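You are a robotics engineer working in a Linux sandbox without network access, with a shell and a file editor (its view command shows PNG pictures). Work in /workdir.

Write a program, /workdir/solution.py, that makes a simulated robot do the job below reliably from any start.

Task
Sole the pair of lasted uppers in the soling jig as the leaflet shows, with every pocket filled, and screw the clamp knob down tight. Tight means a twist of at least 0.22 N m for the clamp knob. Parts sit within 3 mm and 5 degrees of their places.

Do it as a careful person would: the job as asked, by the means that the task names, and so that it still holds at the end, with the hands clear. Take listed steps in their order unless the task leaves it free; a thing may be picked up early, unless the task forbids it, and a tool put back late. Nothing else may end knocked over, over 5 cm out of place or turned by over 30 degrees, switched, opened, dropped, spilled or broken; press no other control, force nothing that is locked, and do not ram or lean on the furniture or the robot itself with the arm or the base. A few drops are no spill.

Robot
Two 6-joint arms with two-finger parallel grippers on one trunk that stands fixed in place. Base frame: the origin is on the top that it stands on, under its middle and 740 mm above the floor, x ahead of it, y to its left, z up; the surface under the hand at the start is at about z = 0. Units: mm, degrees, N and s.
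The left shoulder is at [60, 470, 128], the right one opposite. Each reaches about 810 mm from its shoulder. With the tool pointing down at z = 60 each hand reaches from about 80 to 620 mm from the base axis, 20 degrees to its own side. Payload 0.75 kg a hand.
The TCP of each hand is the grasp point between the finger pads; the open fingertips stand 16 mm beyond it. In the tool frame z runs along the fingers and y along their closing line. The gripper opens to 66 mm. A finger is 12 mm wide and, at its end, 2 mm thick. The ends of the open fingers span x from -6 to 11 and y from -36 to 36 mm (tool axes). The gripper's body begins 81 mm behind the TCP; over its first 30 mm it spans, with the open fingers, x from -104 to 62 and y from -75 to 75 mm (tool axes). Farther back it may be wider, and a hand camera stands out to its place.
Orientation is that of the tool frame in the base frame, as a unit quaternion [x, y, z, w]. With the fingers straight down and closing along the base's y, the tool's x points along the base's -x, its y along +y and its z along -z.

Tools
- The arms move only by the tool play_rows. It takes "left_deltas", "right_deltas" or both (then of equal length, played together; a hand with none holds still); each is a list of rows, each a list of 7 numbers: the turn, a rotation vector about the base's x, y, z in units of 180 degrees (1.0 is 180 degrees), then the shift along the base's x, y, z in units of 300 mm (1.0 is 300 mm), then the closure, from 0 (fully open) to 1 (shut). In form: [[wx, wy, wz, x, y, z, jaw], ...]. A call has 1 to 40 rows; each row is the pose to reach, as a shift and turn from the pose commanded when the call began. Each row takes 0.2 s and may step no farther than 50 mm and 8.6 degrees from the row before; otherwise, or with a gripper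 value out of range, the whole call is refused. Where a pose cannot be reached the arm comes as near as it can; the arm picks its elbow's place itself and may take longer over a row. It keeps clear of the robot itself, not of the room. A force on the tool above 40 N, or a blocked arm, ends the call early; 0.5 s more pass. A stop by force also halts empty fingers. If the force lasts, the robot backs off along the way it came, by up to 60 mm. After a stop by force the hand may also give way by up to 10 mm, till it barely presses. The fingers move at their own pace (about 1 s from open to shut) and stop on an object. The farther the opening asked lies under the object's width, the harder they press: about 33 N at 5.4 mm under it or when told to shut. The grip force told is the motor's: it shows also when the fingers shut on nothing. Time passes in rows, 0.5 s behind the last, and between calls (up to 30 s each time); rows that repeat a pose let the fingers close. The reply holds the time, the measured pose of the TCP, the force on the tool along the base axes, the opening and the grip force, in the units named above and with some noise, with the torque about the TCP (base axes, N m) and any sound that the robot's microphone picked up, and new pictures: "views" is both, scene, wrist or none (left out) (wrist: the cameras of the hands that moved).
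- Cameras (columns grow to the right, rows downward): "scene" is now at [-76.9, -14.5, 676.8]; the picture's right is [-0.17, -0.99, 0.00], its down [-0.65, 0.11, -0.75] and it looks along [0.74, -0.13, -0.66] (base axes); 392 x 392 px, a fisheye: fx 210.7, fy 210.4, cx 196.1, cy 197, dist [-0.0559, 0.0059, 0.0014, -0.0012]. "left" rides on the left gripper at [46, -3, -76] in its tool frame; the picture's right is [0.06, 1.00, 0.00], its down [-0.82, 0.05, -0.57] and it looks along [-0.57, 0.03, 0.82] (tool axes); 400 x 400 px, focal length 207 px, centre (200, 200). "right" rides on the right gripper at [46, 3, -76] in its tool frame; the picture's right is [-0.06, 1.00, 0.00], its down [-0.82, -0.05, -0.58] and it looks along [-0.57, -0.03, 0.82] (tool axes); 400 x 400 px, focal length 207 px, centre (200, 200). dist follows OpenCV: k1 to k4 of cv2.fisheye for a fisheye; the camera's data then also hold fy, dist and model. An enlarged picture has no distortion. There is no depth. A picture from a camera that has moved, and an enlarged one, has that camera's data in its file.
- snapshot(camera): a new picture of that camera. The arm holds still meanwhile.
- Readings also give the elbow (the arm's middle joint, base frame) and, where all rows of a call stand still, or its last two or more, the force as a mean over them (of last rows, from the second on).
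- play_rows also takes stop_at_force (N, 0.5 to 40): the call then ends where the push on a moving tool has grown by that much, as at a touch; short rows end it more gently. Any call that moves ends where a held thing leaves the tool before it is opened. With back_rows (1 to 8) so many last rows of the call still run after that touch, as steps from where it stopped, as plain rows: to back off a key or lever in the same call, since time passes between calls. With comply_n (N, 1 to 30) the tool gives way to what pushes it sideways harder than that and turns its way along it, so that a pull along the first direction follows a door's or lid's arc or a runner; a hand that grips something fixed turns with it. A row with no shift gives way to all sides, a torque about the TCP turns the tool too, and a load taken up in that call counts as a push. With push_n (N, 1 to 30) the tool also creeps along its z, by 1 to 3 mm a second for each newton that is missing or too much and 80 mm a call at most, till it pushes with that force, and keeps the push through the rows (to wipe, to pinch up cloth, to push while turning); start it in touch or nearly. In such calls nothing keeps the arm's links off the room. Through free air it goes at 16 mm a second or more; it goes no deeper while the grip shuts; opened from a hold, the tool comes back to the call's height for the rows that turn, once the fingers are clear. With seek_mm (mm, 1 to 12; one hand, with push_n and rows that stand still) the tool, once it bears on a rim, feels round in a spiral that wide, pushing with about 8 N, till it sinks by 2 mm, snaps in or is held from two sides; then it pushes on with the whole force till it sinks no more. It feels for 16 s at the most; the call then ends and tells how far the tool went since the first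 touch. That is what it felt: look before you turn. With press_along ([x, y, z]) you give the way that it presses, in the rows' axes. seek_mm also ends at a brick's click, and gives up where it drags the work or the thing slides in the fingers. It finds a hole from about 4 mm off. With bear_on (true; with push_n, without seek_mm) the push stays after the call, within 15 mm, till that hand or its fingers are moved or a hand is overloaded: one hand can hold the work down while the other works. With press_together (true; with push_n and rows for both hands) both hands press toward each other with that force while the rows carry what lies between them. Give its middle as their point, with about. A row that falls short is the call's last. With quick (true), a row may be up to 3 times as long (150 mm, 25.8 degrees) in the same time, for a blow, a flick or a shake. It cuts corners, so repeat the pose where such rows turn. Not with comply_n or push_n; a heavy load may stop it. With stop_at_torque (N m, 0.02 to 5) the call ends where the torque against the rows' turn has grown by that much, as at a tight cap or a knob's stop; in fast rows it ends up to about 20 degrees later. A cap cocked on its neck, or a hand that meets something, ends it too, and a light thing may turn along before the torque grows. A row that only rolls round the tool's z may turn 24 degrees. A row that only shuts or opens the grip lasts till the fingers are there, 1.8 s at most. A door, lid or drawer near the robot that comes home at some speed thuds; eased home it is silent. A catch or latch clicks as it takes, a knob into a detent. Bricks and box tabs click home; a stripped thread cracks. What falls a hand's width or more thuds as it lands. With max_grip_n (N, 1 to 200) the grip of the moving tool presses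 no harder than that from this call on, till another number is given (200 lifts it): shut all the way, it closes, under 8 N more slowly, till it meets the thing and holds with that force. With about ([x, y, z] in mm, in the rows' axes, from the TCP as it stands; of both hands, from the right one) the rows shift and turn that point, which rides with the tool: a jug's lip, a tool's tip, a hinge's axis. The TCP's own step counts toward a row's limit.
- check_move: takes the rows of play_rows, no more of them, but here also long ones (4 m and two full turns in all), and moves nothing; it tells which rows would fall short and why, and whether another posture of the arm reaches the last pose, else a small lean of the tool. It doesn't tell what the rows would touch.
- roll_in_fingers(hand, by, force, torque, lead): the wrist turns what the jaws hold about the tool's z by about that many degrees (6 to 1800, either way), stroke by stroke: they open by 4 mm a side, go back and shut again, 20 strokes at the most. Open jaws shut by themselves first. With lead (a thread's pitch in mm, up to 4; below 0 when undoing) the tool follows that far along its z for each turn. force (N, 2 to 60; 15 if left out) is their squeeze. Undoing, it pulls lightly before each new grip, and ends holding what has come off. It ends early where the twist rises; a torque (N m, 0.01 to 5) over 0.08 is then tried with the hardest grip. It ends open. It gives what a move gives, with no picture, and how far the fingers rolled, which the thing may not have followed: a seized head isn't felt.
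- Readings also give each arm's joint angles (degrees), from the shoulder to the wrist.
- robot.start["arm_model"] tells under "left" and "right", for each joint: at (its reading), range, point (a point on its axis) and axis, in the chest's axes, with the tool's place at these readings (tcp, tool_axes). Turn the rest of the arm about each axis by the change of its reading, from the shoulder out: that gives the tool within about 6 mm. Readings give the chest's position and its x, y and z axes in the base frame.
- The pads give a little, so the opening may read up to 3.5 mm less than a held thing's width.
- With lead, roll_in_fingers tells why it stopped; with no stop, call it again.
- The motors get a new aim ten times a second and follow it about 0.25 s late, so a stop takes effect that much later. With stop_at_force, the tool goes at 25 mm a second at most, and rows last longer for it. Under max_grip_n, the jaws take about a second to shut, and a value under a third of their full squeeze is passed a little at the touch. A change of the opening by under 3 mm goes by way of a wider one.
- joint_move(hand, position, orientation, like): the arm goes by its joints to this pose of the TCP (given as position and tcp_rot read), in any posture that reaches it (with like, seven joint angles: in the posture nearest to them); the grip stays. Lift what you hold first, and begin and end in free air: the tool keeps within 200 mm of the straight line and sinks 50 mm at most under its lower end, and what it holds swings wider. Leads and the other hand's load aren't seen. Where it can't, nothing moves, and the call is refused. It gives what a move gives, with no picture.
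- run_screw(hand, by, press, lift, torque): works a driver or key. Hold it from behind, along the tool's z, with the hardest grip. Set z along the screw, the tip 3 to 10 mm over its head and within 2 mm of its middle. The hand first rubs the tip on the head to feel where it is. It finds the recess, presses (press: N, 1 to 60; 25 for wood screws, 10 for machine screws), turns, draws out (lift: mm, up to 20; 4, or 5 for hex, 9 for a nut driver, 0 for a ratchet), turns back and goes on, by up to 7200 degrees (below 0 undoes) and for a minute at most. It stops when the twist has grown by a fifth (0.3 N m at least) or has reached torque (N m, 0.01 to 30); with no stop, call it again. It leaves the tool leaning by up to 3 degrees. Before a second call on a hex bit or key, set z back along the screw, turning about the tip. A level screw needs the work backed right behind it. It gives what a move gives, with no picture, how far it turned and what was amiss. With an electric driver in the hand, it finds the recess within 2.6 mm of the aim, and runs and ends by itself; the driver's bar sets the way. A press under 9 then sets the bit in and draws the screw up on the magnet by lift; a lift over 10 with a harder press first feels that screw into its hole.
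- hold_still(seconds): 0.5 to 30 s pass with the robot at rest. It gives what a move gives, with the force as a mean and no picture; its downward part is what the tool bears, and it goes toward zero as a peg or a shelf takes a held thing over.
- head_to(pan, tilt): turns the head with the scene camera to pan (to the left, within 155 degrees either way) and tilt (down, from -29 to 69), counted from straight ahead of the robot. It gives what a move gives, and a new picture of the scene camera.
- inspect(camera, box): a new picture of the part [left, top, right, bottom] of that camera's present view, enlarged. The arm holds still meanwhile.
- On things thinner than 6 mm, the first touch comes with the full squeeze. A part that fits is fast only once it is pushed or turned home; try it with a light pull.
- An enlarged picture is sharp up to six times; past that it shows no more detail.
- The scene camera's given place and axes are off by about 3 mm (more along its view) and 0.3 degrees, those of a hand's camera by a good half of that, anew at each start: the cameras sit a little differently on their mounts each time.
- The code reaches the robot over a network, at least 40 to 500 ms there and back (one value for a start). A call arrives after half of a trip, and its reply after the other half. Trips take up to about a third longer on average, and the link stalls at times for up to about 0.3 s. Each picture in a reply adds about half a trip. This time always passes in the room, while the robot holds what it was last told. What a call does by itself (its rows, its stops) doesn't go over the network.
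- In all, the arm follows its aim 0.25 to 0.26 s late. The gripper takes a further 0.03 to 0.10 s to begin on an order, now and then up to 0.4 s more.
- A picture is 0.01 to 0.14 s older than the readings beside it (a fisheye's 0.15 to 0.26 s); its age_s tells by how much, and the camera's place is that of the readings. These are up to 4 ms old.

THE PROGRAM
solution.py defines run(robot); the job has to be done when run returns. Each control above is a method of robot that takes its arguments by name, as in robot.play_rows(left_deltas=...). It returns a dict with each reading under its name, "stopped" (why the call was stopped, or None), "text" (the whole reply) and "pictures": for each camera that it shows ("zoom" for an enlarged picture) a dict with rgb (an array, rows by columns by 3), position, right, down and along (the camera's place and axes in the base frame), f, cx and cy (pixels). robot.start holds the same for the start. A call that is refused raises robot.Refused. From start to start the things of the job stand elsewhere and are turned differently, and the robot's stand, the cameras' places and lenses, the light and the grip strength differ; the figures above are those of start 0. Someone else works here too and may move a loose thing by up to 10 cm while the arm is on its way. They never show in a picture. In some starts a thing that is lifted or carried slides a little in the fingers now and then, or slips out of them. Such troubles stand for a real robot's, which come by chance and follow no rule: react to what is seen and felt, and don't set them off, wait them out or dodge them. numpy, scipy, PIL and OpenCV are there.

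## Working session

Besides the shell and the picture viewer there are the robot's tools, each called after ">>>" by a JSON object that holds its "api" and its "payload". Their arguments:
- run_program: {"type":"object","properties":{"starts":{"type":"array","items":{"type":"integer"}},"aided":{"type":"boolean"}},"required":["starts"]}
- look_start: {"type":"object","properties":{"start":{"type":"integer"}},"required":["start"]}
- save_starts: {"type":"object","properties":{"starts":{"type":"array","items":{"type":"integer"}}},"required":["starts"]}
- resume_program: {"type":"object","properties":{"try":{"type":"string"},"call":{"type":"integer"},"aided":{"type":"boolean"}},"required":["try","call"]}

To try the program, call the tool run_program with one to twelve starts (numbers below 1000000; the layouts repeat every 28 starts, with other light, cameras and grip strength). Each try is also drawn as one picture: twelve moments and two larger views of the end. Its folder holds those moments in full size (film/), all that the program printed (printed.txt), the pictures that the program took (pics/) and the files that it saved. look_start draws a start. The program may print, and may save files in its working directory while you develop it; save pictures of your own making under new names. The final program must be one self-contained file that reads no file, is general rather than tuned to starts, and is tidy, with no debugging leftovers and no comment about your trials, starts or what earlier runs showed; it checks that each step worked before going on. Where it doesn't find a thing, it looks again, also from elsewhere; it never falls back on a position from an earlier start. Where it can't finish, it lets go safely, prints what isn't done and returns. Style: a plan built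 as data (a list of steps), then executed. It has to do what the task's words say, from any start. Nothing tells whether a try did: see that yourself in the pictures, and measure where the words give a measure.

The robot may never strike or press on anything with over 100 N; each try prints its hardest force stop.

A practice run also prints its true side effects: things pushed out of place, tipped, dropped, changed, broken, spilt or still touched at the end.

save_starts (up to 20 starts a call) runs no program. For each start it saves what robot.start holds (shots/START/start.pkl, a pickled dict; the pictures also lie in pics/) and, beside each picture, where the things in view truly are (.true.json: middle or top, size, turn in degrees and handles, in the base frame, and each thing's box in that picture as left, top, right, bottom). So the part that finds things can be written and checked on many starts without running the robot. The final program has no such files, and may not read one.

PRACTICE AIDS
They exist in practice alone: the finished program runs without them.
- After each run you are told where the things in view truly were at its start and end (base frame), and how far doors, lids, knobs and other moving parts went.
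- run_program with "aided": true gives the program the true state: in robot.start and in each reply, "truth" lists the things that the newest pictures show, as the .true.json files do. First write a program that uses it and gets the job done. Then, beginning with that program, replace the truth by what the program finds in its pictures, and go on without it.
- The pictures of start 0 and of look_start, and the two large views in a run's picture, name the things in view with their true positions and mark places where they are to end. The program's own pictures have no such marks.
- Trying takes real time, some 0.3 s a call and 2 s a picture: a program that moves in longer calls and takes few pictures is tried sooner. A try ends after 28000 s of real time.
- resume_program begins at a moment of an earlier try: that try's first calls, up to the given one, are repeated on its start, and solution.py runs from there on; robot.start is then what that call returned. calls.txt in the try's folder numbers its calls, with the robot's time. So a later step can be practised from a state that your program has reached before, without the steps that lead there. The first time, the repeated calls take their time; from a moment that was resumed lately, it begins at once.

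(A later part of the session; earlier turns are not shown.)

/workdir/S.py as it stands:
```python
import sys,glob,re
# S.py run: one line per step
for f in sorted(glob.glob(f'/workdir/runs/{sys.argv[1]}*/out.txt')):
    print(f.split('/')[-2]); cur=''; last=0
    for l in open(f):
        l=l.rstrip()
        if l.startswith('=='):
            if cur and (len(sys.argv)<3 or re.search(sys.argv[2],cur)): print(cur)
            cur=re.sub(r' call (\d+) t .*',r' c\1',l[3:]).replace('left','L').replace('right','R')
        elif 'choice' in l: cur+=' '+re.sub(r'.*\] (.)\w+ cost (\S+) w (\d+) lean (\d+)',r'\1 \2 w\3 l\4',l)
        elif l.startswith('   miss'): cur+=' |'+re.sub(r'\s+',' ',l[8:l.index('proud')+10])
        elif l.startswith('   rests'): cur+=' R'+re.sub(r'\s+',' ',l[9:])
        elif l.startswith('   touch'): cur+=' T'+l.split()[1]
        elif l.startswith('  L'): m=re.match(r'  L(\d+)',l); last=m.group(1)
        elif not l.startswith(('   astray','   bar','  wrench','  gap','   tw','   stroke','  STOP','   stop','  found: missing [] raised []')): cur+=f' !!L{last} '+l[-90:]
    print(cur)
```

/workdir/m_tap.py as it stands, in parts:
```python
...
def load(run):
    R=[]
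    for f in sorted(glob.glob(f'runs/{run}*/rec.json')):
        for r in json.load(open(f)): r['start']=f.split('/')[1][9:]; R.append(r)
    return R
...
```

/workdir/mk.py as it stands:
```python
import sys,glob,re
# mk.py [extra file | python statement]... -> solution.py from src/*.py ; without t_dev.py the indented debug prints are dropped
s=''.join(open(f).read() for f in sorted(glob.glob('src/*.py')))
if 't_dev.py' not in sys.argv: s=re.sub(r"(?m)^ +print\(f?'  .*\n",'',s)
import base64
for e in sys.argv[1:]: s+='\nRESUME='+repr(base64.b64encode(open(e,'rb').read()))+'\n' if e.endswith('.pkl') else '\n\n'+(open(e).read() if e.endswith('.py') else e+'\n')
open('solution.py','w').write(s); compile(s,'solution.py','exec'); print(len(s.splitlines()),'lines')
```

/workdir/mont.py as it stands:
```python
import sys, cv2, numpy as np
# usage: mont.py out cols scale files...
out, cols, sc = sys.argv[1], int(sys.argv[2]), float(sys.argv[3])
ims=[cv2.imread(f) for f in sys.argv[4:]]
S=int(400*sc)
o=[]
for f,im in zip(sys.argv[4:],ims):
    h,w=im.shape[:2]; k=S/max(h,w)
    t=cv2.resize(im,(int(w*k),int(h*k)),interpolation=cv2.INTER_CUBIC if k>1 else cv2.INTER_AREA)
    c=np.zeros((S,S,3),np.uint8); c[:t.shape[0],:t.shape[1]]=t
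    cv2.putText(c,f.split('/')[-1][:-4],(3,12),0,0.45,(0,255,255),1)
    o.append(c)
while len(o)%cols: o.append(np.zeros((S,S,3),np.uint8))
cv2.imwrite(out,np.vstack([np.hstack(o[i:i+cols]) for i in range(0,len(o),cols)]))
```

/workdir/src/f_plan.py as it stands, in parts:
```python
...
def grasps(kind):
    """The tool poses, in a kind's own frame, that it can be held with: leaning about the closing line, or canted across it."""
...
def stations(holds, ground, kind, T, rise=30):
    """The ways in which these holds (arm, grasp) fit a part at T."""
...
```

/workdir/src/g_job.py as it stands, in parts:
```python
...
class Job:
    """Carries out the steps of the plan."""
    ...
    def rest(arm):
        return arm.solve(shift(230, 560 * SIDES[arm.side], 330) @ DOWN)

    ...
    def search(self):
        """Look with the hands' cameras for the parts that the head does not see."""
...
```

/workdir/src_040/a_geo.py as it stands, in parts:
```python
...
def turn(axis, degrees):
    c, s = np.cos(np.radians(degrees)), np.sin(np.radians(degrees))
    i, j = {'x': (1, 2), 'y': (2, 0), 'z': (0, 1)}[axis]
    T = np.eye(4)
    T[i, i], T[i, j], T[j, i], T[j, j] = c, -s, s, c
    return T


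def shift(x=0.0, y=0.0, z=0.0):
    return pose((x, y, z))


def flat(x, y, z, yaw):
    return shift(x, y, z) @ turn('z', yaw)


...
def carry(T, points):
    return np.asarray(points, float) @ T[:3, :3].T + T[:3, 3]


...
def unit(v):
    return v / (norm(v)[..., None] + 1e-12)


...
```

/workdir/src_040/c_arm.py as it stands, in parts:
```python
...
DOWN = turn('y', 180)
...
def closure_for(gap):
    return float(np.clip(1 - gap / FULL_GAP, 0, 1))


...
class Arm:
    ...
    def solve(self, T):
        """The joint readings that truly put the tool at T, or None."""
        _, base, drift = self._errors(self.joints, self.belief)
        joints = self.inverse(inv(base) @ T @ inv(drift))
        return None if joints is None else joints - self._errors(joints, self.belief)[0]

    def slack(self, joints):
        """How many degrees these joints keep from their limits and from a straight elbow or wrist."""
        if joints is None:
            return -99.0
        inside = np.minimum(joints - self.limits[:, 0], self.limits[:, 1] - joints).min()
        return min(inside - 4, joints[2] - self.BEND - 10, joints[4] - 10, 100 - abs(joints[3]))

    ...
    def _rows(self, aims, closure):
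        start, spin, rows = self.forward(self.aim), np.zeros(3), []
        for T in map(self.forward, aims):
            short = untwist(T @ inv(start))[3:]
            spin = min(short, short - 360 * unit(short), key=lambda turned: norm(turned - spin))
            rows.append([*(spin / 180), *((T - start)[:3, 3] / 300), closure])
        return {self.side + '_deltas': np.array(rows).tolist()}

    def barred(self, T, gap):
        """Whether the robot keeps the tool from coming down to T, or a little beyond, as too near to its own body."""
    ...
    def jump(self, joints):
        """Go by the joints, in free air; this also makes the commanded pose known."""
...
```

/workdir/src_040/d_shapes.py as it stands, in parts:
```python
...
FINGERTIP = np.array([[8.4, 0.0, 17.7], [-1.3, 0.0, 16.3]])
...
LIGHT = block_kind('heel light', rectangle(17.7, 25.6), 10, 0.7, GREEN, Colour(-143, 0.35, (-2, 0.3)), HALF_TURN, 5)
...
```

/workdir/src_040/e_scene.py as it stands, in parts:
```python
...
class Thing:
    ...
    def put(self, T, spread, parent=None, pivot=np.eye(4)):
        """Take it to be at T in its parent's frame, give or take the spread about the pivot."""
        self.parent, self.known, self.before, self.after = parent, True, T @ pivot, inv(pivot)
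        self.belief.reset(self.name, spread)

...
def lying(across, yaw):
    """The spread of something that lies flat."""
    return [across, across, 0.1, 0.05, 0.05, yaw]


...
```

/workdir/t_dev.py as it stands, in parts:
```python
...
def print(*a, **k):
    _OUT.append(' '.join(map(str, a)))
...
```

```bash
cd /workdir; python S.py 041 '!!L' | grep -v "^checking" | grep -v "test: lost in the pocket.*raised\|sunk?.*T[-0-9.]*$" | cut -c1-300 | grep -v "^L heel light" | head -70
```

```text
041_start61
L inner pad c245 l 4.9 w18 l12 !!L99 left inner pad: the cushion pad is not where it should be
tightening c479 !!L239 tightening: the bar had turned
041_start63
finding the things c0 !!L0   found: missing [] raised [('lasted right upper 15', 237.0, -443.0, 3.0)]
R heel light c161 r 3.3 w18 l12 |[ 0.9 1.1 6.3 -0.1 -0.1 0. ] proud -0.7 !!L56 right heel light: test: lost in the pocket !!L56 ised [('heel light 7', 327.0, -38.0, 31.0), ('lasted right upper 15', 236.0, -442.0, 3.0)]
R upper c327 !!L120  lasted right upper 15 [ 241.1 -440.1    0. ] 158 tilt 0.0 [1.   1.   0.1  0.05 0.05 1.  ] r 2.6 w18 l0 !!L122  10 (right hand): the held thing left the tool; the commanded pose is now the measured one
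R upper c357 !!L125  lasted right upper 15 [ 292.9 -424.7    0. ] 175 tilt 0.0 [1.   1.   0.1  0.05 0.05 1.  ] r 2.5 w18 l0 |[ 1.4 0.2 1.3 0.3 -1. -0.5] proud 2.6  R[ 1.2 0.4 2.2 2.1 -1.3 -0.2] 4.5 !!L133 right upper: the lasted right upper is not down in its place !!L133   found: missing [] raised 
R upper c391 !!L138 mined lasted right upper 15 [317.7 -37.4  32.5] 0 tilt 2.4 [0.59 0.57 0.27 0.18 0.15 0.19] r 2.5 w18 l0 |[ 0.6 0.2 -0.6 0.3 0.2 -0.2] proud -0.2 R[ 0.4 0.2 0.3 0.4 -0.2 -0. ] 0.6
tightening c506 !!L191 tightening: the bar had turned
041_start64
R heel light c185 !!L79    sunk? 0.33 !!L84   examined heel light 7 [386.7 -75.   23.6] -1 tilt 6.7 [0.86 0.67 0.81 2.65 4.38 1.36] !!L84 right heel light: no grip fitted the heel light where it lay
tightening c470 !!L248 tightening: the bar had turned
041_start65
041_start66
finding the things c0 !!L0   found: missing [] raised [('arch shank 5', 101.0, -357.0, 3.0)]
R upper c366 r 2.4 w18 l0 !!L141 right upper: the lasted right upper is not where it should be
R upper c379 !!L146  lasted right upper 15 [ 348.3 -483.6    0. ] -92 tilt 0.0 [1.   1.   0.1  0.05 0.05 1.  ] r 2.3 w18 l0 |[ 0.2 1.4 -0.7 0.6 0.1 -0.6] proud -0.5 R[ 0.9 0.7 0.1 0.2 -0.5 0.8] 0.8
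tightening c549 !!L220 tightening: the bar had turned
041_start67
L arch shank c111 l 3.0 w34 l6 !!L44 left arch shank: the arch shank is not where it should be
L inner pad c293 l 4.4 w18 l6 |[ 0.2 -0.7 10. -0.6 0.4 0. ] proud 5.8  |[-0.6 0.4 7. -0.5 0.5 -0.1] proud 3.5  |[ 0.1 -0.1 10.1 -0.3 0.4 -0.3] proud 6.7  |[ 0.5 -0.2 6.8 -0.4 0.4 -0.3] proud 3.9  !!L162 left inner pad: the cushion pad has swung in the fingers
tightening c549 !!L293 tightening: the bar had turned
041_start68
press bar c384 r 3.3 w28 l6 !!L168 press bar: the press bar is not where it should be
press bar c396 !!L173   examined press bar 18 [ 583.6 -454.     0. ] 80 tilt 0.0 [1.   1.   0.1  0.05 0.05 1.  ] r 3.3 w28 l6 |[-0.1 -0.1 3.3 0.3 0.2 -0.1] proud 3.6  R[-0.1 0.2 1.3 -0.5 0.6 -0. ] 2.2
tightening c443 !!L215 tightening: the bar had turned
041_start70
L midsole c64 l 3.1 w56 l0 !!L26 left midsole: the left midsole is not where it should be
L midsole c78 !!L29   examined left midsole 2 [560.  316.5   0. ] -24 tilt 0.0 [1.   1.   0.1  0.05 0.05 1.  ] l 3.6 w58 l6 !!L31 ow 7 (left hand): the held thing left the tool; the commanded pose is now the measured one
L midsole c103 !!L34   examined left midsole 2 [543.6 323.8   0. ] -19 tilt 0.0 [1.   1.   0.1  0.05 0.05 1.  ] l 3.2 w56 l0 |[-0.1 -0.2 -0.2 -0.2 -0.2 -0.1] proud 0.2  R[-0. -0.1 0. -0.5 -0.1 -0.1] 0.4
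R upper c402 r 2.5 w18 l0 !!L169 w 2 (right hand): the held thing left the tool; the commanded pose is now the measured one
R upper c423 !!L172  lasted right upper 15 [ 233.1 -338.1    0. ] 156 tilt 0.0 [1.   1.   0.1  0.05 0.05 1.  ] r 2.5 w18 l0 |[ 1. -0.4 -0.7 -0.1 0. 0.2] proud -0.6 R[ 0.8 0.1 -0.1 1. -0.6 -0.2] 1.0
tightening c535 !!L228 tightening: the bar had turned
041_start71
tightening c447 !!L211 tightening: the bar had turned
041_start73
clamp knob c425 l 2.7 w36 l6 !!L206 clamp knob: the clamp knob is not where it should be
tightening c479 !!L240 tightening: the bar had turned
041_start74
tightening c424 !!L197 tightening: the bar had turned
041_start75
R arch shank c122 r 8.7 w34 l12 !!L41 right arch shank: the fingers did not close on the arch shank
R arch shank c143 !!L44    sunk? -0.1 !!L47  examined arch shank 5 [ 374.4 -155.4    0. ] 164 tilt 0.0 [1.   1.   0.1  0.05 0.05 1.  ] r 8.0 w34 l20 |[ 0.4 1.7 1.5 0. -0.3 -0.3] proud -0.4 !!L52 right arch shank: the arch shank has swung in the fingers
tightening c503 !!L233 tightening: the bar had turned
```

```bash
cd /workdir; d=runs/041_start65; python mont.py /tmp/m.png 3 1.0 $d/L055.jpg $d/L056.jpg $d/L060.jpg $d/L063.jpg $d/L076.jpg $d/L079.jpg; ls $d/pics | head -5; ls $d/pics | wc -l; sed -n 176,200p $d/calls.txt | cut -c1-150
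```

```text
000_left.json
000_left.png
000_right.json
000_right.png
000_scene.json
248
176 389.2 s play_rows
177 392.1 s play_rows
178 392.2 s snapshot
179 395.9 s play_rows
180 396.0 s snapshot
181 401.8 s play_rows
182 401.9 s snapshot
183 402.8 s check_move
184 403.4 s check_move
185 403.5 s check_move
186 403.6 s check_move
187 403.7 s check_move
188 403.9 s check_move
189 403.9 s check_move
190 404.1 s check_move
191 404.2 s check_move
192 404.3 s check_move
193 404.4 s check_move
194 404.5 s check_move
195 404.6 s check_move
196 404.7 s check_move
197 404.9 s check_move
198 405.0 s check_move
199 405.1 s check_move
200 405.2 s check_move
```

View /tmp/m.png

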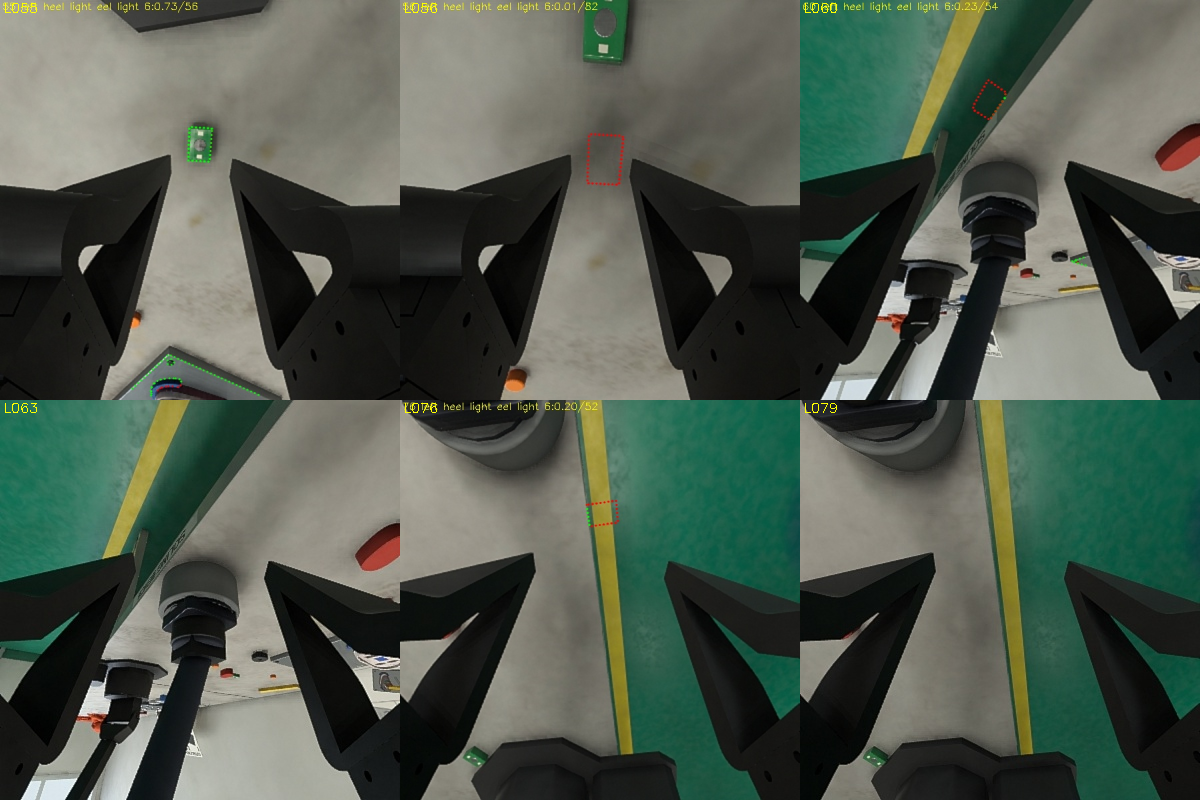

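```bash
cd /workdir; cat > x_near.py <<'E'
def _run(robot):
    job = Job(robot); arm = job.arms[0]
    arm.jump(arm.solve(shift(260, 300, 200) @ DOWN))
    shown = 0
    for az in (-46, -90, -10):
        for bearing in (0, 50, 90):
            for lean in (0, 12, 20, 28, 36, 45, 55):
                if bearing and not lean: continue
                out = []
                for yaw in (0, 90, 180, 270):
                    R = turn('z', az + bearing) @ turn('y', lean) @ turn('z', yaw) @ DOWN
                    low = min(carry(R, FINGERTIP), key=lambda p: p[2]); mid = carry(R, FINGERTIP).mean(0)
                    def at(r, z=0): return shift(60 + r * np.cos(np.radians(az)) - mid[0], 470 + r * np.sin(np.radians(az)) - mid[1], 4 + z - low[2]) @ R
                    rs = np.arange(165, 90, -2.5)
                    js = [arm.solve(at(r)) for r in rs]
                    ok = [arm.slack(j) >= 0 for j in js]
                    n = ok.index(False) if False in ok else len(ok)
                    if n < 2 or arm.solve(at(165, 90)) is None: out.append('   kin    '); continue
                    path = [*np.linspace(arm.joints, arm.solve(at(165, 90)), 7)[1:], arm.solve(at(165, 40)), *js[:n]]
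                    try: text = robot.check_move(**arm._rows(path, closure_for(30)))['text']
                    except robot.Refused as e: out.append(' refused  '); continue
                    m = re.search(r'fall short: row ([\d, ]*)', text)
                    if m and shown < 3: print(text[:600]); shown += 1
                    first = min(int(v) for v in re.findall(r'\d+', m.group(1))) - 8 if m else n
                    out.append('%5.1f/%5.1f' % (rs[first - 1] if first > 0 else 999, rs[n - 1]))
                print(az, bearing, lean, ' '.join(out))
E
python mk.py t_dev.py x_near.py; python - <<'E'
import pickle,numpy as np
L=pickle.load(open('runs/041_start65/log.pkl','rb'))
for e in L:
    if e['n'] in (60,65,76,92): print(e['n'], e['things']['heel light 6'][1][:3,3].round(), e['things']['heel light 7'][1][:3,3].round())
E
```

```text
2099 lines
60 [-74.  98.  -6.] [142. 387.  -0.]
65 [142. 387.   0.] [ 348. -319.   -0.]
76 [-71.  91.  -0.] [142. 387.  -0.]
92 [-66.  93.  -0.] [142. 387.  -0.]
```

>>> {"api": "run_program", "payload": {"starts": [65]}}

```text
start 65: the program ran to its end; ended at 29 s after 208 calls; force stops 0; side effects: none; picture: runs/042_start65/film.png
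truly, at the start (base frame, mm): left outsole middle [441.0, 173.0, 5.0], turned 7.0 degrees; left midsole middle [447.0, 291.0, 11.0], turned 0.0 degrees; lasted left upper middle [480.0, 486.0, 41.0], turned 172.0 degrees; cushion pad middle [585.0, 256.0, 5.0], turned -87.0 degrees; cushion pad middle [250.0, 56.0, 5.0], turned 102.0 degrees; cushion pad middle [241.0, 125.0, 5.0], turned 23.0 degrees; heel light middle [181.0, 334.0, 5.0], turned -146.0 degrees; press cap middle [112.0, 167.0, 9.0], turned -66.0 degrees; right outsole middle [449.0, -197.0, 5.0], turned 3.0 degrees; right midsole middle [486.0, -371.0, 11.0], turned 89.0 degrees; lasted right upper middle [288.0, -469.0, 41.0], turned -57.0 degrees; cushion pad middle [452.0, -259.0, 5.0], turned -180.0 degrees; cushion pad middle [229.0, -270.0, 5.0], turned 179.0 degrees; heel light middle [347.0, -323.0, 5.0], turned -93.0 degrees; press cap middle [295.0, -302.0, 9.0], turned 98.0 degrees; press bar middle [612.0, -370.0, 6.0], turned -105.0 degrees
truly, at the end (base frame, mm): left outsole middle [441.0, 173.0, 5.0], turned 7.0 degrees; left midsole middle [447.0, 291.0, 11.0], turned 0.0 degrees; lasted left upper middle [480.0, 486.0, 41.0], turned 172.0 degrees; cushion pad middle [585.0, 256.0, 5.0], turned -87.0 degrees; cushion pad middle [250.0, 56.0, 5.0], turned 102.0 degrees; cushion pad middle [241.0, 125.0, 5.0], turned 23.0 degrees; heel light middle [181.0, 334.0, 5.0], turned -146.0 degrees; press cap middle [112.0, 167.0, 9.0], turned -66.0 degrees; right outsole middle [449.0, -197.0, 5.0], turned 3.0 degrees; right midsole middle [486.0, -371.0, 11.0], turned 89.0 degrees; lasted right upper middle [288.0, -469.0, 41.0], turned -57.0 degrees; cushion pad middle [452.0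, -259.0, 5.0], turned -180.0 degrees; cushion pad middle [229.0, -270.0, 5.0], turned 179.0 degrees; heel light middle [347.0, -323.0, 5.0], turned -93.0 degrees; press cap middle [295.0, -302.0, 9.0], turned 98.0 degrees; press bar middle [612.0, -370.0, 6.0], turned -105.0 degrees
2.5/ 92.5 160.0/ 92.5 157.5/ 92.5
-10 50 20 150.0/ 92.5 155.0/ 92.5 152.5/ 92.5 150.0/ 92.5
-10 50 28 142.5/ 92.5 145.0/ 92.5 147.5/ 92.5 140.0/ 92.5
-10 50 36 135.0/ 92.5 137.5/ 92.5 140.0/ 92.5 132.5/ 92.5
-10 50 45 132.5/ 92.5 130.0/ 92.5 135.0/ 92.5 130.0/ 92.5
-10 50 55 127.5/ 92.5 130.0/ 92.5 130.0/120.0 127.5/ 92.5
-10 90 12 999.0/ 92.5 157.5/ 92.5 999.0/ 92.5 135.0/ 92.5
-10 90 20 999.0/ 92.5 155.0/ 92.5 999.0/ 92.5 152.5/ 92.5
-10 90 28 999.0/ 92.5 147.5/ 92.5 999.0/ 92.5 155.0/ 92.5
-10 90 36 999.0/ 92.5 165.0/ 92.5 999.0/ 92.5 157.5/ 92.5
-10 90 45 999.0/ 92.5 999.0/ 92.5 999.0/ 92.5 155.0/ 92.5
-10 90 55 999.0/ 92.5 999.0/ 92.5 999.0/ 92.5 145.0/ 92.5
END calls 208 t 2.3 real 137
```

```bash
cd /workdir; cat runs/042_start65/out.txt | cut -c1-400
```

```text
left hand would fall short: row 22, 23, 24, 25, 26, 27, 28, 29, 30, 31, 32, 33, 34, 35, 36, 37 (row 22: the arm would meet the robot's body; short by 4.0 mm and 0.0 degrees; no clear posture reaches the last pose from here)
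left hand would fall short: row 7, 8, 9, 10, 11, 12, 13, 14, 15, 16, 17, 18, 19, 20, 21, 22, 23, 24, 25, 26, 27, 28, 29, 30, 31, 32, 33, 34, 35, 36, 37 (row 7: the arm would meet the robot's body; short by 7.0 mm and 0.0 degrees; no clear posture reaches the last pose from here)
left hand would fall short: row 7, 8, 9, 10, 11, 12, 13, 14, 15, 16, 17, 18, 19, 20, 21, 22, 23, 24, 25, 26, 27, 28, 29, 30, 31, 32, 33, 34, 35, 36, 37 (row 7: the arm would meet the robot's body; short by 6.0 mm and 0.0 degrees; no clear posture reaches the last pose from here)
-46 0 0 132.5/ 92.5 999.0/ 92.5    kin     999.0/ 92.5
-46 0 12 117.5/ 92.5 160.0/ 92.5    kin     160.0/ 92.5
-46 0 20 110.0/ 92.5 150.0/ 92.5    kin     150.0/ 92.5
-46 0 28 105.0/ 92.5 145.0/ 92.5    kin     145.0/ 92.5
-46 0 36 102.5/ 92.5 140.0/ 92.5    kin     140.0/ 92.5
-46 0 45  97.5/ 92.5 137.5/ 92.5    kin     137.5/ 92.5
-46 0 55  92.5/ 92.5 135.0/ 92.5    kin     135.0/ 92.5
-46 50 12 999.0/ 92.5 162.5/ 92.5 999.0/ 92.5 157.5/ 92.5
-46 50 20 155.0/ 92.5 155.0/ 92.5 160.0/ 92.5 152.5/ 92.5
-46 50 28 145.0/ 92.5 150.0/ 92.5 150.0/ 92.5 145.0/ 92.5
-46 50 36 140.0/ 92.5 145.0/ 92.5 145.0/ 92.5 137.5/ 92.5
-46 50 45 135.0/ 92.5 135.0/ 92.5 140.0/ 92.5 130.0/ 92.5
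-46 50 55 130.0/ 92.5 130.0/ 92.5 135.0/120.0 130.0/ 92.5
-46 90 12 999.0/ 92.5 157.5/ 92.5 999.0/ 92.5 130.0/ 92.5
-46 90 20 999.0/ 92.5 155.0/ 92.5 999.0/ 92.5 135.0/ 92.5
-46 90 28 999.0/ 92.5 147.5/ 92.5 999.0/ 92.5 157.5/ 92.5
-46 90 36 999.0/ 92.5 999.0/ 92.5 999.0/ 92.5 155.0/ 92.5
-46 90 45 999.0/ 92.5 999.0/ 92.5 999.0/ 92.5 147.5/ 92.5
-46 90 55 999.0/ 92.5 999.0/ 92.5 999.0/ 92.5 137.5/ 92.5
-90 0 0 130.0/ 92.5 999.0/ 92.5    kin     999.0/ 92.5
-90 0 12 115.0/ 92.5 155.0/ 92.5    kin     155.0/ 92.5
-90 0 20 107.5/ 92.5 145.0/ 92.5    kin     145.0/ 92.5
-90 0 28 102.5/ 92.5 137.5/ 92.5    kin     137.5/ 92.5
-90 0 36 100.0/ 92.5 135.0/ 92.5    kin     135.0/ 92.5
-90 0 45  95.0/ 92.5 130.0/ 92.5    kin     130.0/ 92.5
-90 0 55  92.5/ 92.5 127.5/ 92.5    kin     127.5/ 92.5
-90 50 12 147.5/ 92.5 160.0/ 92.5 150.0/ 92.5 155.0/ 92.5
-90 50 20 142.5/ 92.5 152.5/ 92.5 145.0/ 92.5 150.0/ 92.5
-90 50 28 135.0/ 92.5 145.0/ 92.5 137.5/ 92.5 140.0/ 92.5
-90 50 36 127.5/ 92.5 135.0/ 92.5 132.5/ 92.5 130.0/ 92.5
-90 50 45 125.0/ 92.5 127.5/ 92.5 127.5/ 92.5 127.5/ 92.5
-90 50 55 120.0/ 92.5 127.5/ 92.5 122.5/120.0 127.5/ 92.5
-90 90 12 999.0/ 92.5 157.5/ 92.5 999.0/ 92.5 132.5/ 92.5
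-90 90 20 999.0/ 92.5 152.5/ 92.5 999.0/ 92.5 140.0/ 92.5
-90 90 28 999.0/ 92.5 147.5/ 92.5 999.0/ 92.5 147.5/ 92.5
-90 90 36 999.0/ 92.5 162.5/ 92.5 999.0/ 92.5 150.0/ 92.5
-90 90 45 999.0/ 92.5 999.0/ 92.5 999.0/ 92.5 147.5/ 92.5
-90 90 55 999.0/ 92.5 999.0/ 92.5 999.0/ 92.5 142.5/ 92.5
-10 0 0 132.5/ 92.5 999.0/ 92.5    kin     999.0/ 92.5
-10 0 12 117.5/ 92.5 157.5/ 92.5    kin     157.5/ 92.5
-10 0 20 110.0/ 92.5 147.5/ 92.5    kin     147.5/ 92.5
-10 0 28 107.5/ 92.5 140.0/ 92.5    kin     140.0/ 92.5
-10 0 36 102.5/ 92.5 135.0/ 92.5    kin     137.5/ 92.5
-10 0 45  97.5/ 92.5 132.5/ 92.5    kin     132.5/ 92.5
-10 0 55  92.5/ 92.5 130.0/ 92.5    kin     130.0/ 92.5
-10 50 12 157.5/ 92.5 162.5/ 92.5 160.0/ 92.5 157.5/ 92.5
-10 50 20 150.0/ 92.5 155.0/ 92.5 152.5/ 92.5 150.0/ 92.5
-10 50 28 142.5/ 92.5 145.0/ 92.5 147.5/ 92.5 140.0/ 92.5
-10 50 36 135.0/ 92.5 137.5/ 92.5 140.0/ 92.5 132.5/ 92.5
-10 50 45 132.5/ 92.5 130.0/ 92.5 135.0/ 92.5 130.0/ 92.5
-10 50 55 127.5/ 92.5 130.0/ 92.5 130.0/120.0 127.5/ 92.5
-10 90 12 999.0/ 92.5 157.5/ 92.5 999.0/ 92.5 135.0/ 92.5
-10 90 20 999.0/ 92.5 155.0/ 92.5 999.0/ 92.5 152.5/ 92.5
-10 90 28 999.0/ 92.5 147.5/ 92.5 999.0/ 92.5 155.0/ 92.5
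-10 90 36 999.0/ 92.5 165.0/ 92.5 999.0/ 92.5 157.5/ 92.5
-10 90 45 999.0/ 92.5 999.0/ 92.5 999.0/ 92.5 155.0/ 92.5
-10 90 55 999.0/ 92.5 999.0/ 92.5 999.0/ 92.5 145.0/ 92.5
END calls 208 t 2.3 real 137
```

```bash
cd /workdir; cat > x_near.py <<'E'
def _run(robot):
    job = Job(robot); arm = job.arms[0]
    for a in job.arms: a.jump(job.rest(a))
    job.scene.jig.put(flat(410, -20, 0, 0), lying(1, 1))
    ground = job.scene.ground()
    old = robot.check_move; texts = []
    def cm(**k):
        r = old(**k); texts.append(r['text']); return r
    robot.check_move = cm
    T = flat(142.3, 387.3, 0, 33)
    found = stations(product([arm], grasps(LIGHT)), ground, LIGHT, T)
    print(len(found))
    for c in found:
        z = c.tool[:3, 2]; lean = np.degrees(np.arccos(-z[2])); radial = unit(T[:2, 3] - arm.shoulder[:2])
        if -z[:2] @ radial < 0.25: continue
        b = arm.barred(c.tool, c.grasp.width + 12)
        print('cost %.1f w %.0f lean %.0f out %.2f cam-in %.2f' % (c.cost, c.grasp.width, lean, -z[:2] @ radial, -c.tool[:2, 0] @ radial), b, texts[-1][26:130])
E
python mk.py t_dev.py x_near.py
```

```text
2090 lines
```

>>> {"api": "run_program", "payload": {"starts": [65]}}

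```text
start 65: the program ran to its end; ended at 10 s after 44 calls; force stops 0; side effects: none; picture: runs/043_start65/film.png
truly, at the start (base frame, mm): left outsole middle [441.0, 173.0, 5.0], turned 7.0 degrees; left midsole middle [447.0, 291.0, 11.0], turned 0.0 degrees; lasted left upper middle [480.0, 486.0, 41.0], turned 172.0 degrees; cushion pad middle [585.0, 256.0, 5.0], turned -87.0 degrees; cushion pad middle [250.0, 56.0, 5.0], turned 102.0 degrees; cushion pad middle [241.0, 125.0, 5.0], turned 23.0 degrees; heel light middle [181.0, 334.0, 5.0], turned -146.0 degrees; press cap middle [112.0, 167.0, 9.0], turned -66.0 degrees; right outsole middle [449.0, -197.0, 5.0], turned 3.0 degrees; right midsole middle [486.0, -371.0, 11.0], turned 89.0 degrees; lasted right upper middle [288.0, -469.0, 41.0], turned -57.0 degrees; cushion pad middle [452.0, -259.0, 5.0], turned -180.0 degrees; cushion pad middle [229.0, -270.0, 5.0], turned 179.0 degrees; heel light middle [347.0, -323.0, 5.0], turned -93.0 degrees; press cap middle [295.0, -302.0, 9.0], turned 98.0 degrees; press bar middle [612.0, -370.0, 6.0], turned -105.0 degrees
truly, at the end (base frame, mm): left outsole middle [441.0, 173.0, 5.0], turned 7.0 degrees; left midsole middle [447.0, 291.0, 11.0], turned 0.0 degrees; lasted left upper middle [480.0, 486.0, 41.0], turned 172.0 degrees; cushion pad middle [585.0, 256.0, 5.0], turned -87.0 degrees; cushion pad middle [250.0, 56.0, 5.0], turned 102.0 degrees; cushion pad middle [241.0, 125.0, 5.0], turned 23.0 degrees; heel light middle [181.0, 334.0, 5.0], turned -146.0 degrees; press cap middle [112.0, 167.0, 9.0], turned -66.0 degrees; right outsole middle [449.0, -197.0, 5.0], turned 3.0 degrees; right midsole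 middle [486.0, -371.0, 11.0], turned 89.0 degrees; lasted right upper middle [288.0, -469.0, 41.0], turned -57.0 degrees; cushion pad middle [452.0, -259.0, 5.0], turned -180.0 degrees; cushion pad middle [229.0, -270.0, 5.0], turned 179.0 degrees; heel light middle [347.0, -323.0, 5.0], turned -93.0 degrees; arch shank middle [483.0, -515.0, 5.0], turned 154.0 degrees; press cap middle [295.0, -302.0, 9.0], turned 98.0 degrees
's body; short by 20.0 mm and 0.0 degrees; another pos
cost 19.4 w 18 lean 39 out 0.53 cam-in 0.82 True : row 7, 8, 9 (row 7: the arm would meet the robot's body; short by 34.0 mm and 0.0 degrees; another pos
cost 19.7 w 18 lean 39 out 0.62 cam-in -0.76 True : row 7, 8, 9 (row 7: the arm would meet the robot's body; short by 17.0 mm and 0.0 degrees; another pos
cost 20.9 w 18 lean 39 out 0.53 cam-in -0.82 True : row 7, 8, 9 (row 7: the arm would meet the robot's body; short by 34.0 mm and 0.0 degrees; another pos
cost 21.8 w 18 lean 29 out 0.48 cam-in -0.85 True : row 7, 8, 9 (row 7: the arm would meet the robot's body; short by 21.0 mm and 0.0 degrees; another pos
END calls 44 t 4.9 real 13
```

```bash
cd /workdir; cat runs/043_start65/out.txt | awk '$10>0.5 || NR==1' | cut -c1-200 | head -50
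```

```text
60
cost 3.3 w 18 lean 20 out 0.33 cam-in 0.92 True : row 7, 8, 9 (row 7: the arm would meet the robot's body; short by 28.0 mm and 0.0 degrees; another pos
cost 4.9 w 18 lean 28 out 0.46 cam-in 0.86 True : row 7, 8, 9 (row 7: the arm would meet the robot's body; short by 27.0 mm and 0.0 degrees; another pos
cost 7.1 w 18 lean 36 out 0.58 cam-in 0.79 True : row 7, 8, 9 (row 7: the arm would meet the robot's body; short by 24.0 mm and 0.0 degrees; another pos
cost 7.3 w 18 lean 21 out 0.36 cam-in 0.91 True : row 7, 8, 9 (row 7: the arm would meet the robot's body; short by 24.0 mm and 0.0 degrees; another pos
cost 7.9 w 18 lean 21 out 0.31 cam-in 0.93 True : row 7, 8, 9 (row 7: the arm would meet the robot's body; short by 32.0 mm and 0.0 degrees; another pos
cost 8.1 w 18 lean 19 out 0.26 cam-in 0.95 True : row 7, 8, 9 (row 7: the arm would meet the robot's body; short by 23.0 mm and 0.0 degrees; no clear po
cost 8.9 w 18 lean 25 out 0.38 cam-in 0.90 True : row 7, 8, 9 (row 7: the arm would meet the robot's body; short by 21.0 mm and 0.0 degrees; no clear po
cost 8.9 w 18 lean 29 out 0.48 cam-in 0.85 True : row 7, 8, 9 (row 7: the arm would meet the robot's body; short by 22.0 mm and 0.0 degrees; another pos
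cost 9.2 w 18 lean 29 out 0.43 cam-in 0.88 True : row 7, 8, 9 (row 7: the arm would meet the robot's body; short by 31.0 mm and 0.0 degrees; another pos
cost 9.2 w 18 lean 25 out 0.28 cam-in 0.94 True : row 7, 8, 9 (row 7: the arm would meet the robot's body; short by 38.0 mm and 0.0 degrees; another pos
cost 9.7 w 18 lean 20 out 0.33 cam-in 0.92 True : row 7, 8, 9 (row 7: the arm would meet the robot's body; short by 25.0 mm and 0.0 degrees; another pos
cost 10.5 w 18 lean 31 out 0.51 cam-in 0.84 True : row 7, 8, 9 (row 7: the arm would meet the robot's body; short by 20.0 mm and 0.0 degrees; another pos
cost 10.8 w 18 lean 31 out 0.41 cam-in 0.89 True : row 7, 8, 9 (row 7: the arm would meet the robot's body; short by 36.0 mm and 0.0 degrees; another pos
cost 11.1 w 18 lean 37 out 0.60 cam-in 0.77 True : row 7, 8, 9 (row 7: the arm would meet the robot's body; short by 20.0 mm and 0.0 degrees; another pos
cost 11.1 w 18 lean 37 out 0.55 cam-in 0.81 True : row 7, 8, 9 (row 7: the arm would meet the robot's body; short by 28.0 mm and 0.0 degrees; another pos
cost 11.3 w 18 lean 28 out 0.46 cam-in 0.86 True : row 7, 8, 9 (row 7: the arm would meet the robot's body; short by 24.0 mm and 0.0 degrees; another pos
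cost 12.7 w 18 lean 39 out 0.62 cam-in 0.76 True : row 7, 8, 9 (row 7: the arm would meet the robot's body; short by 18.0 mm and 0.0 degrees; another pos
cost 13.0 w 18 lean 39 out 0.53 cam-in 0.82 True : row 7, 8, 9 (row 7: the arm would meet the robot's body; short by 34.0 mm and 0.0 degrees; another pos
cost 13.5 w 18 lean 36 out 0.58 cam-in 0.79 True : row 7, 8, 9 (row 7: the arm would meet the robot's body; short by 21.0 mm and 0.0 degrees; another pos
cost 13.7 w 18 lean 21 out 0.36 cam-in 0.91 True : row 7, 8, 9 (row 7: the arm would meet the robot's body; short by 24.0 mm and 0.0 degrees; another pos
cost 14.3 w 18 lean 21 out 0.31 cam-in 0.93 True : row 7, 8, 9 (row 7: the arm would meet the robot's body; short by 32.0 mm and 0.0 degrees; another pos
cost 14.5 w 18 lean 19 out 0.26 cam-in 0.95 True : row 7, 8, 9 (row 7: the arm would meet the robot's body; short by 23.0 mm and 0.0 degrees; no clear po
cost 15.3 w 18 lean 25 out 0.38 cam-in 0.90 True : row 7, 8, 9 (row 7: the arm would meet the robot's body; short by 21.0 mm and 0.0 degrees; no clear po
cost 15.3 w 18 lean 29 out 0.48 cam-in 0.85 True : row 7, 8, 9 (row 7: the arm would meet the robot's body; short by 22.0 mm and 0.0 degrees; another pos
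cost 15.6 w 18 lean 29 out 0.43 cam-in 0.88 True : row 7, 8, 9 (row 7: the arm would meet the robot's body; short by 31.0 mm and 0.0 degrees; another pos
cost 15.6 w 18 lean 25 out 0.28 cam-in 0.94 True : row 7, 8, 9 (row 7: the arm would meet the robot's body; short by 38.0 mm and 0.0 degrees; another pos
cost 16.9 w 18 lean 31 out 0.51 cam-in 0.84 True : row 7, 8, 9 (row 7: the arm would meet the robot's body; short by 20.0 mm and 0.0 degrees; another pos
cost 17.2 w 18 lean 31 out 0.41 cam-in 0.89 True : row 7, 8, 9 (row 7: the arm would meet the robot's body; short by 36.0 mm and 0.0 degrees; another pos
cost 17.5 w 18 lean 37 out 0.60 cam-in 0.77 True : row 7, 8, 9 (row 7: the arm would meet the robot's body; short by 20.0 mm and 0.0 degrees; another pos
cost 17.5 w 18 lean 37 out 0.55 cam-in 0.81 True : row 7, 8, 9 (row 7: the arm would meet the robot's body; short by 28.0 mm and 0.0 degrees; another pos
cost 19.1 w 18 lean 39 out 0.62 cam-in 0.76 True : row 7, 8, 9 (row 7: the arm would meet the robot's body; short by 18.0 mm and 0.0 degrees; another pos
cost 19.4 w 18 lean 39 out 0.53 cam-in 0.82 True : row 7, 8, 9 (row 7: the arm would meet the robot's body; short by 34.0 mm and 0.0 degrees; another pos
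```

```bash
cd /workdir; ls; wc -l src/*.py; cat mk.py; cat ed.py
```

```text
L.py
R.py
S.py
_e1.py
a.py
armobs.pkl
dev.py
ed.py
explib.py
jigobs.pkl
jigobs2.pkl
kin.py
knob_cases.pkl
lay
m_arm.py
m_bel.py
m_blk.py
m_c.py
m_c2.py
m_cams.py
m_cap.py
m_chk.py
m_chk2.py
m_chk3.py
m_drift.py
m_far.py
m_fill.py
m_finger.py
m_flush.py
m_fric.py
m_jig.py
m_jig2.py
m_jig3.py
m_knob.py
m_knob2.py
m_leaf.py
m_leaf2.py
m_mid.py
m_miss.py
m_mos.py
m_mount.py
m_mount2.py
m_one.py
m_one2.py
m_out.py
m_out2.py
m_own.py
m_pad.py
m_pad2.py
m_pad3.py
m_parts.py
m_plan.py
m_reach.py
m_ref.py
m_rest.py
m_score.py
m_seat.py
m_st.py
m_stiff.py
m_sur.py
m_sur2.py
m_tap.py
m_tilt.py
m_tilt2.py
m_tilt3.py
m_up2.py
m_up3.py
m_upper.py
m_wall.py
m_wall2.py
m_z.py
mk.py
model_bar.pkl
model_cap.pkl
model_knob.pkl
model_light.pkl
model_midsole.pkl
model_outsole.pkl
model_outsole2.pkl
model_outsole3.pkl
model_pad.pkl
model_shank.pkl
model_upper.pkl
model_upper2.pkl
mont.py
partviews.pkl
pics
runs
shots
solution.py
src
src_021
src_023
src_028
src_032
src_034
src_038
src_040
start0
t_cal.py
t_col.py
t_dev.py
t_fine.py
t_fric.py
t_prec.py
t_sur.py
x_bar.py
x_chk.py
x_knob.py
x_lag.py
x_near.py
x_pad.py
x_press.py
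x_shank.py
x_stage.py
x_sunk.py
x_tap.py
  132 src/a_geo.py
  315 src/b_fit.py
  259 src/c_arm.py
  211 src/d_shapes.py
  310 src/e_scene.py
  161 src/f_plan.py
  577 src/g_job.py
 1965 total
import sys,glob,re
# mk.py [extra file | python statement]... -> solution.py from src/*.py ; without t_dev.py the indented debug prints are dropped
s=''.join(open(f).read() for f in sorted(glob.glob('src/*.py')))
if 't_dev.py' not in sys.argv: s=re.sub(r"(?m)^ +print\(f?'  .*\n",'',s)
import base64
for e in sys.argv[1:]: s+='\nRESUME='+repr(base64.b64encode(open(e,'rb').read()))+'\n' if e.endswith('.pkl') else '\n\n'+(open(e).read() if e.endswith('.py') else e+'\n')
open('solution.py','w').write(s); compile(s,'solution.py','exec'); print(len(s.splitlines()),'lines')
def sub(f,a,b,n=1):
    f='/workdir/src/'+f if '/' not in f and f[1]=='_' and f[0] in 'abcdefgh' else f
    s=open(f).read(); assert s.count(a)>=1,(f,a); open(f,'w').write(s.replace(a,b,n))
def between(f,a,b,new):
    f='/workdir/src/'+f if '/' not in f and f[1]=='_' and f[0] in 'abcdefgh' else f
    s=open(f).read(); i=s.index(a); j=s.index(b,i) if b else len(s); open(f,'w').write(s[:i]+new+s[j:])
```

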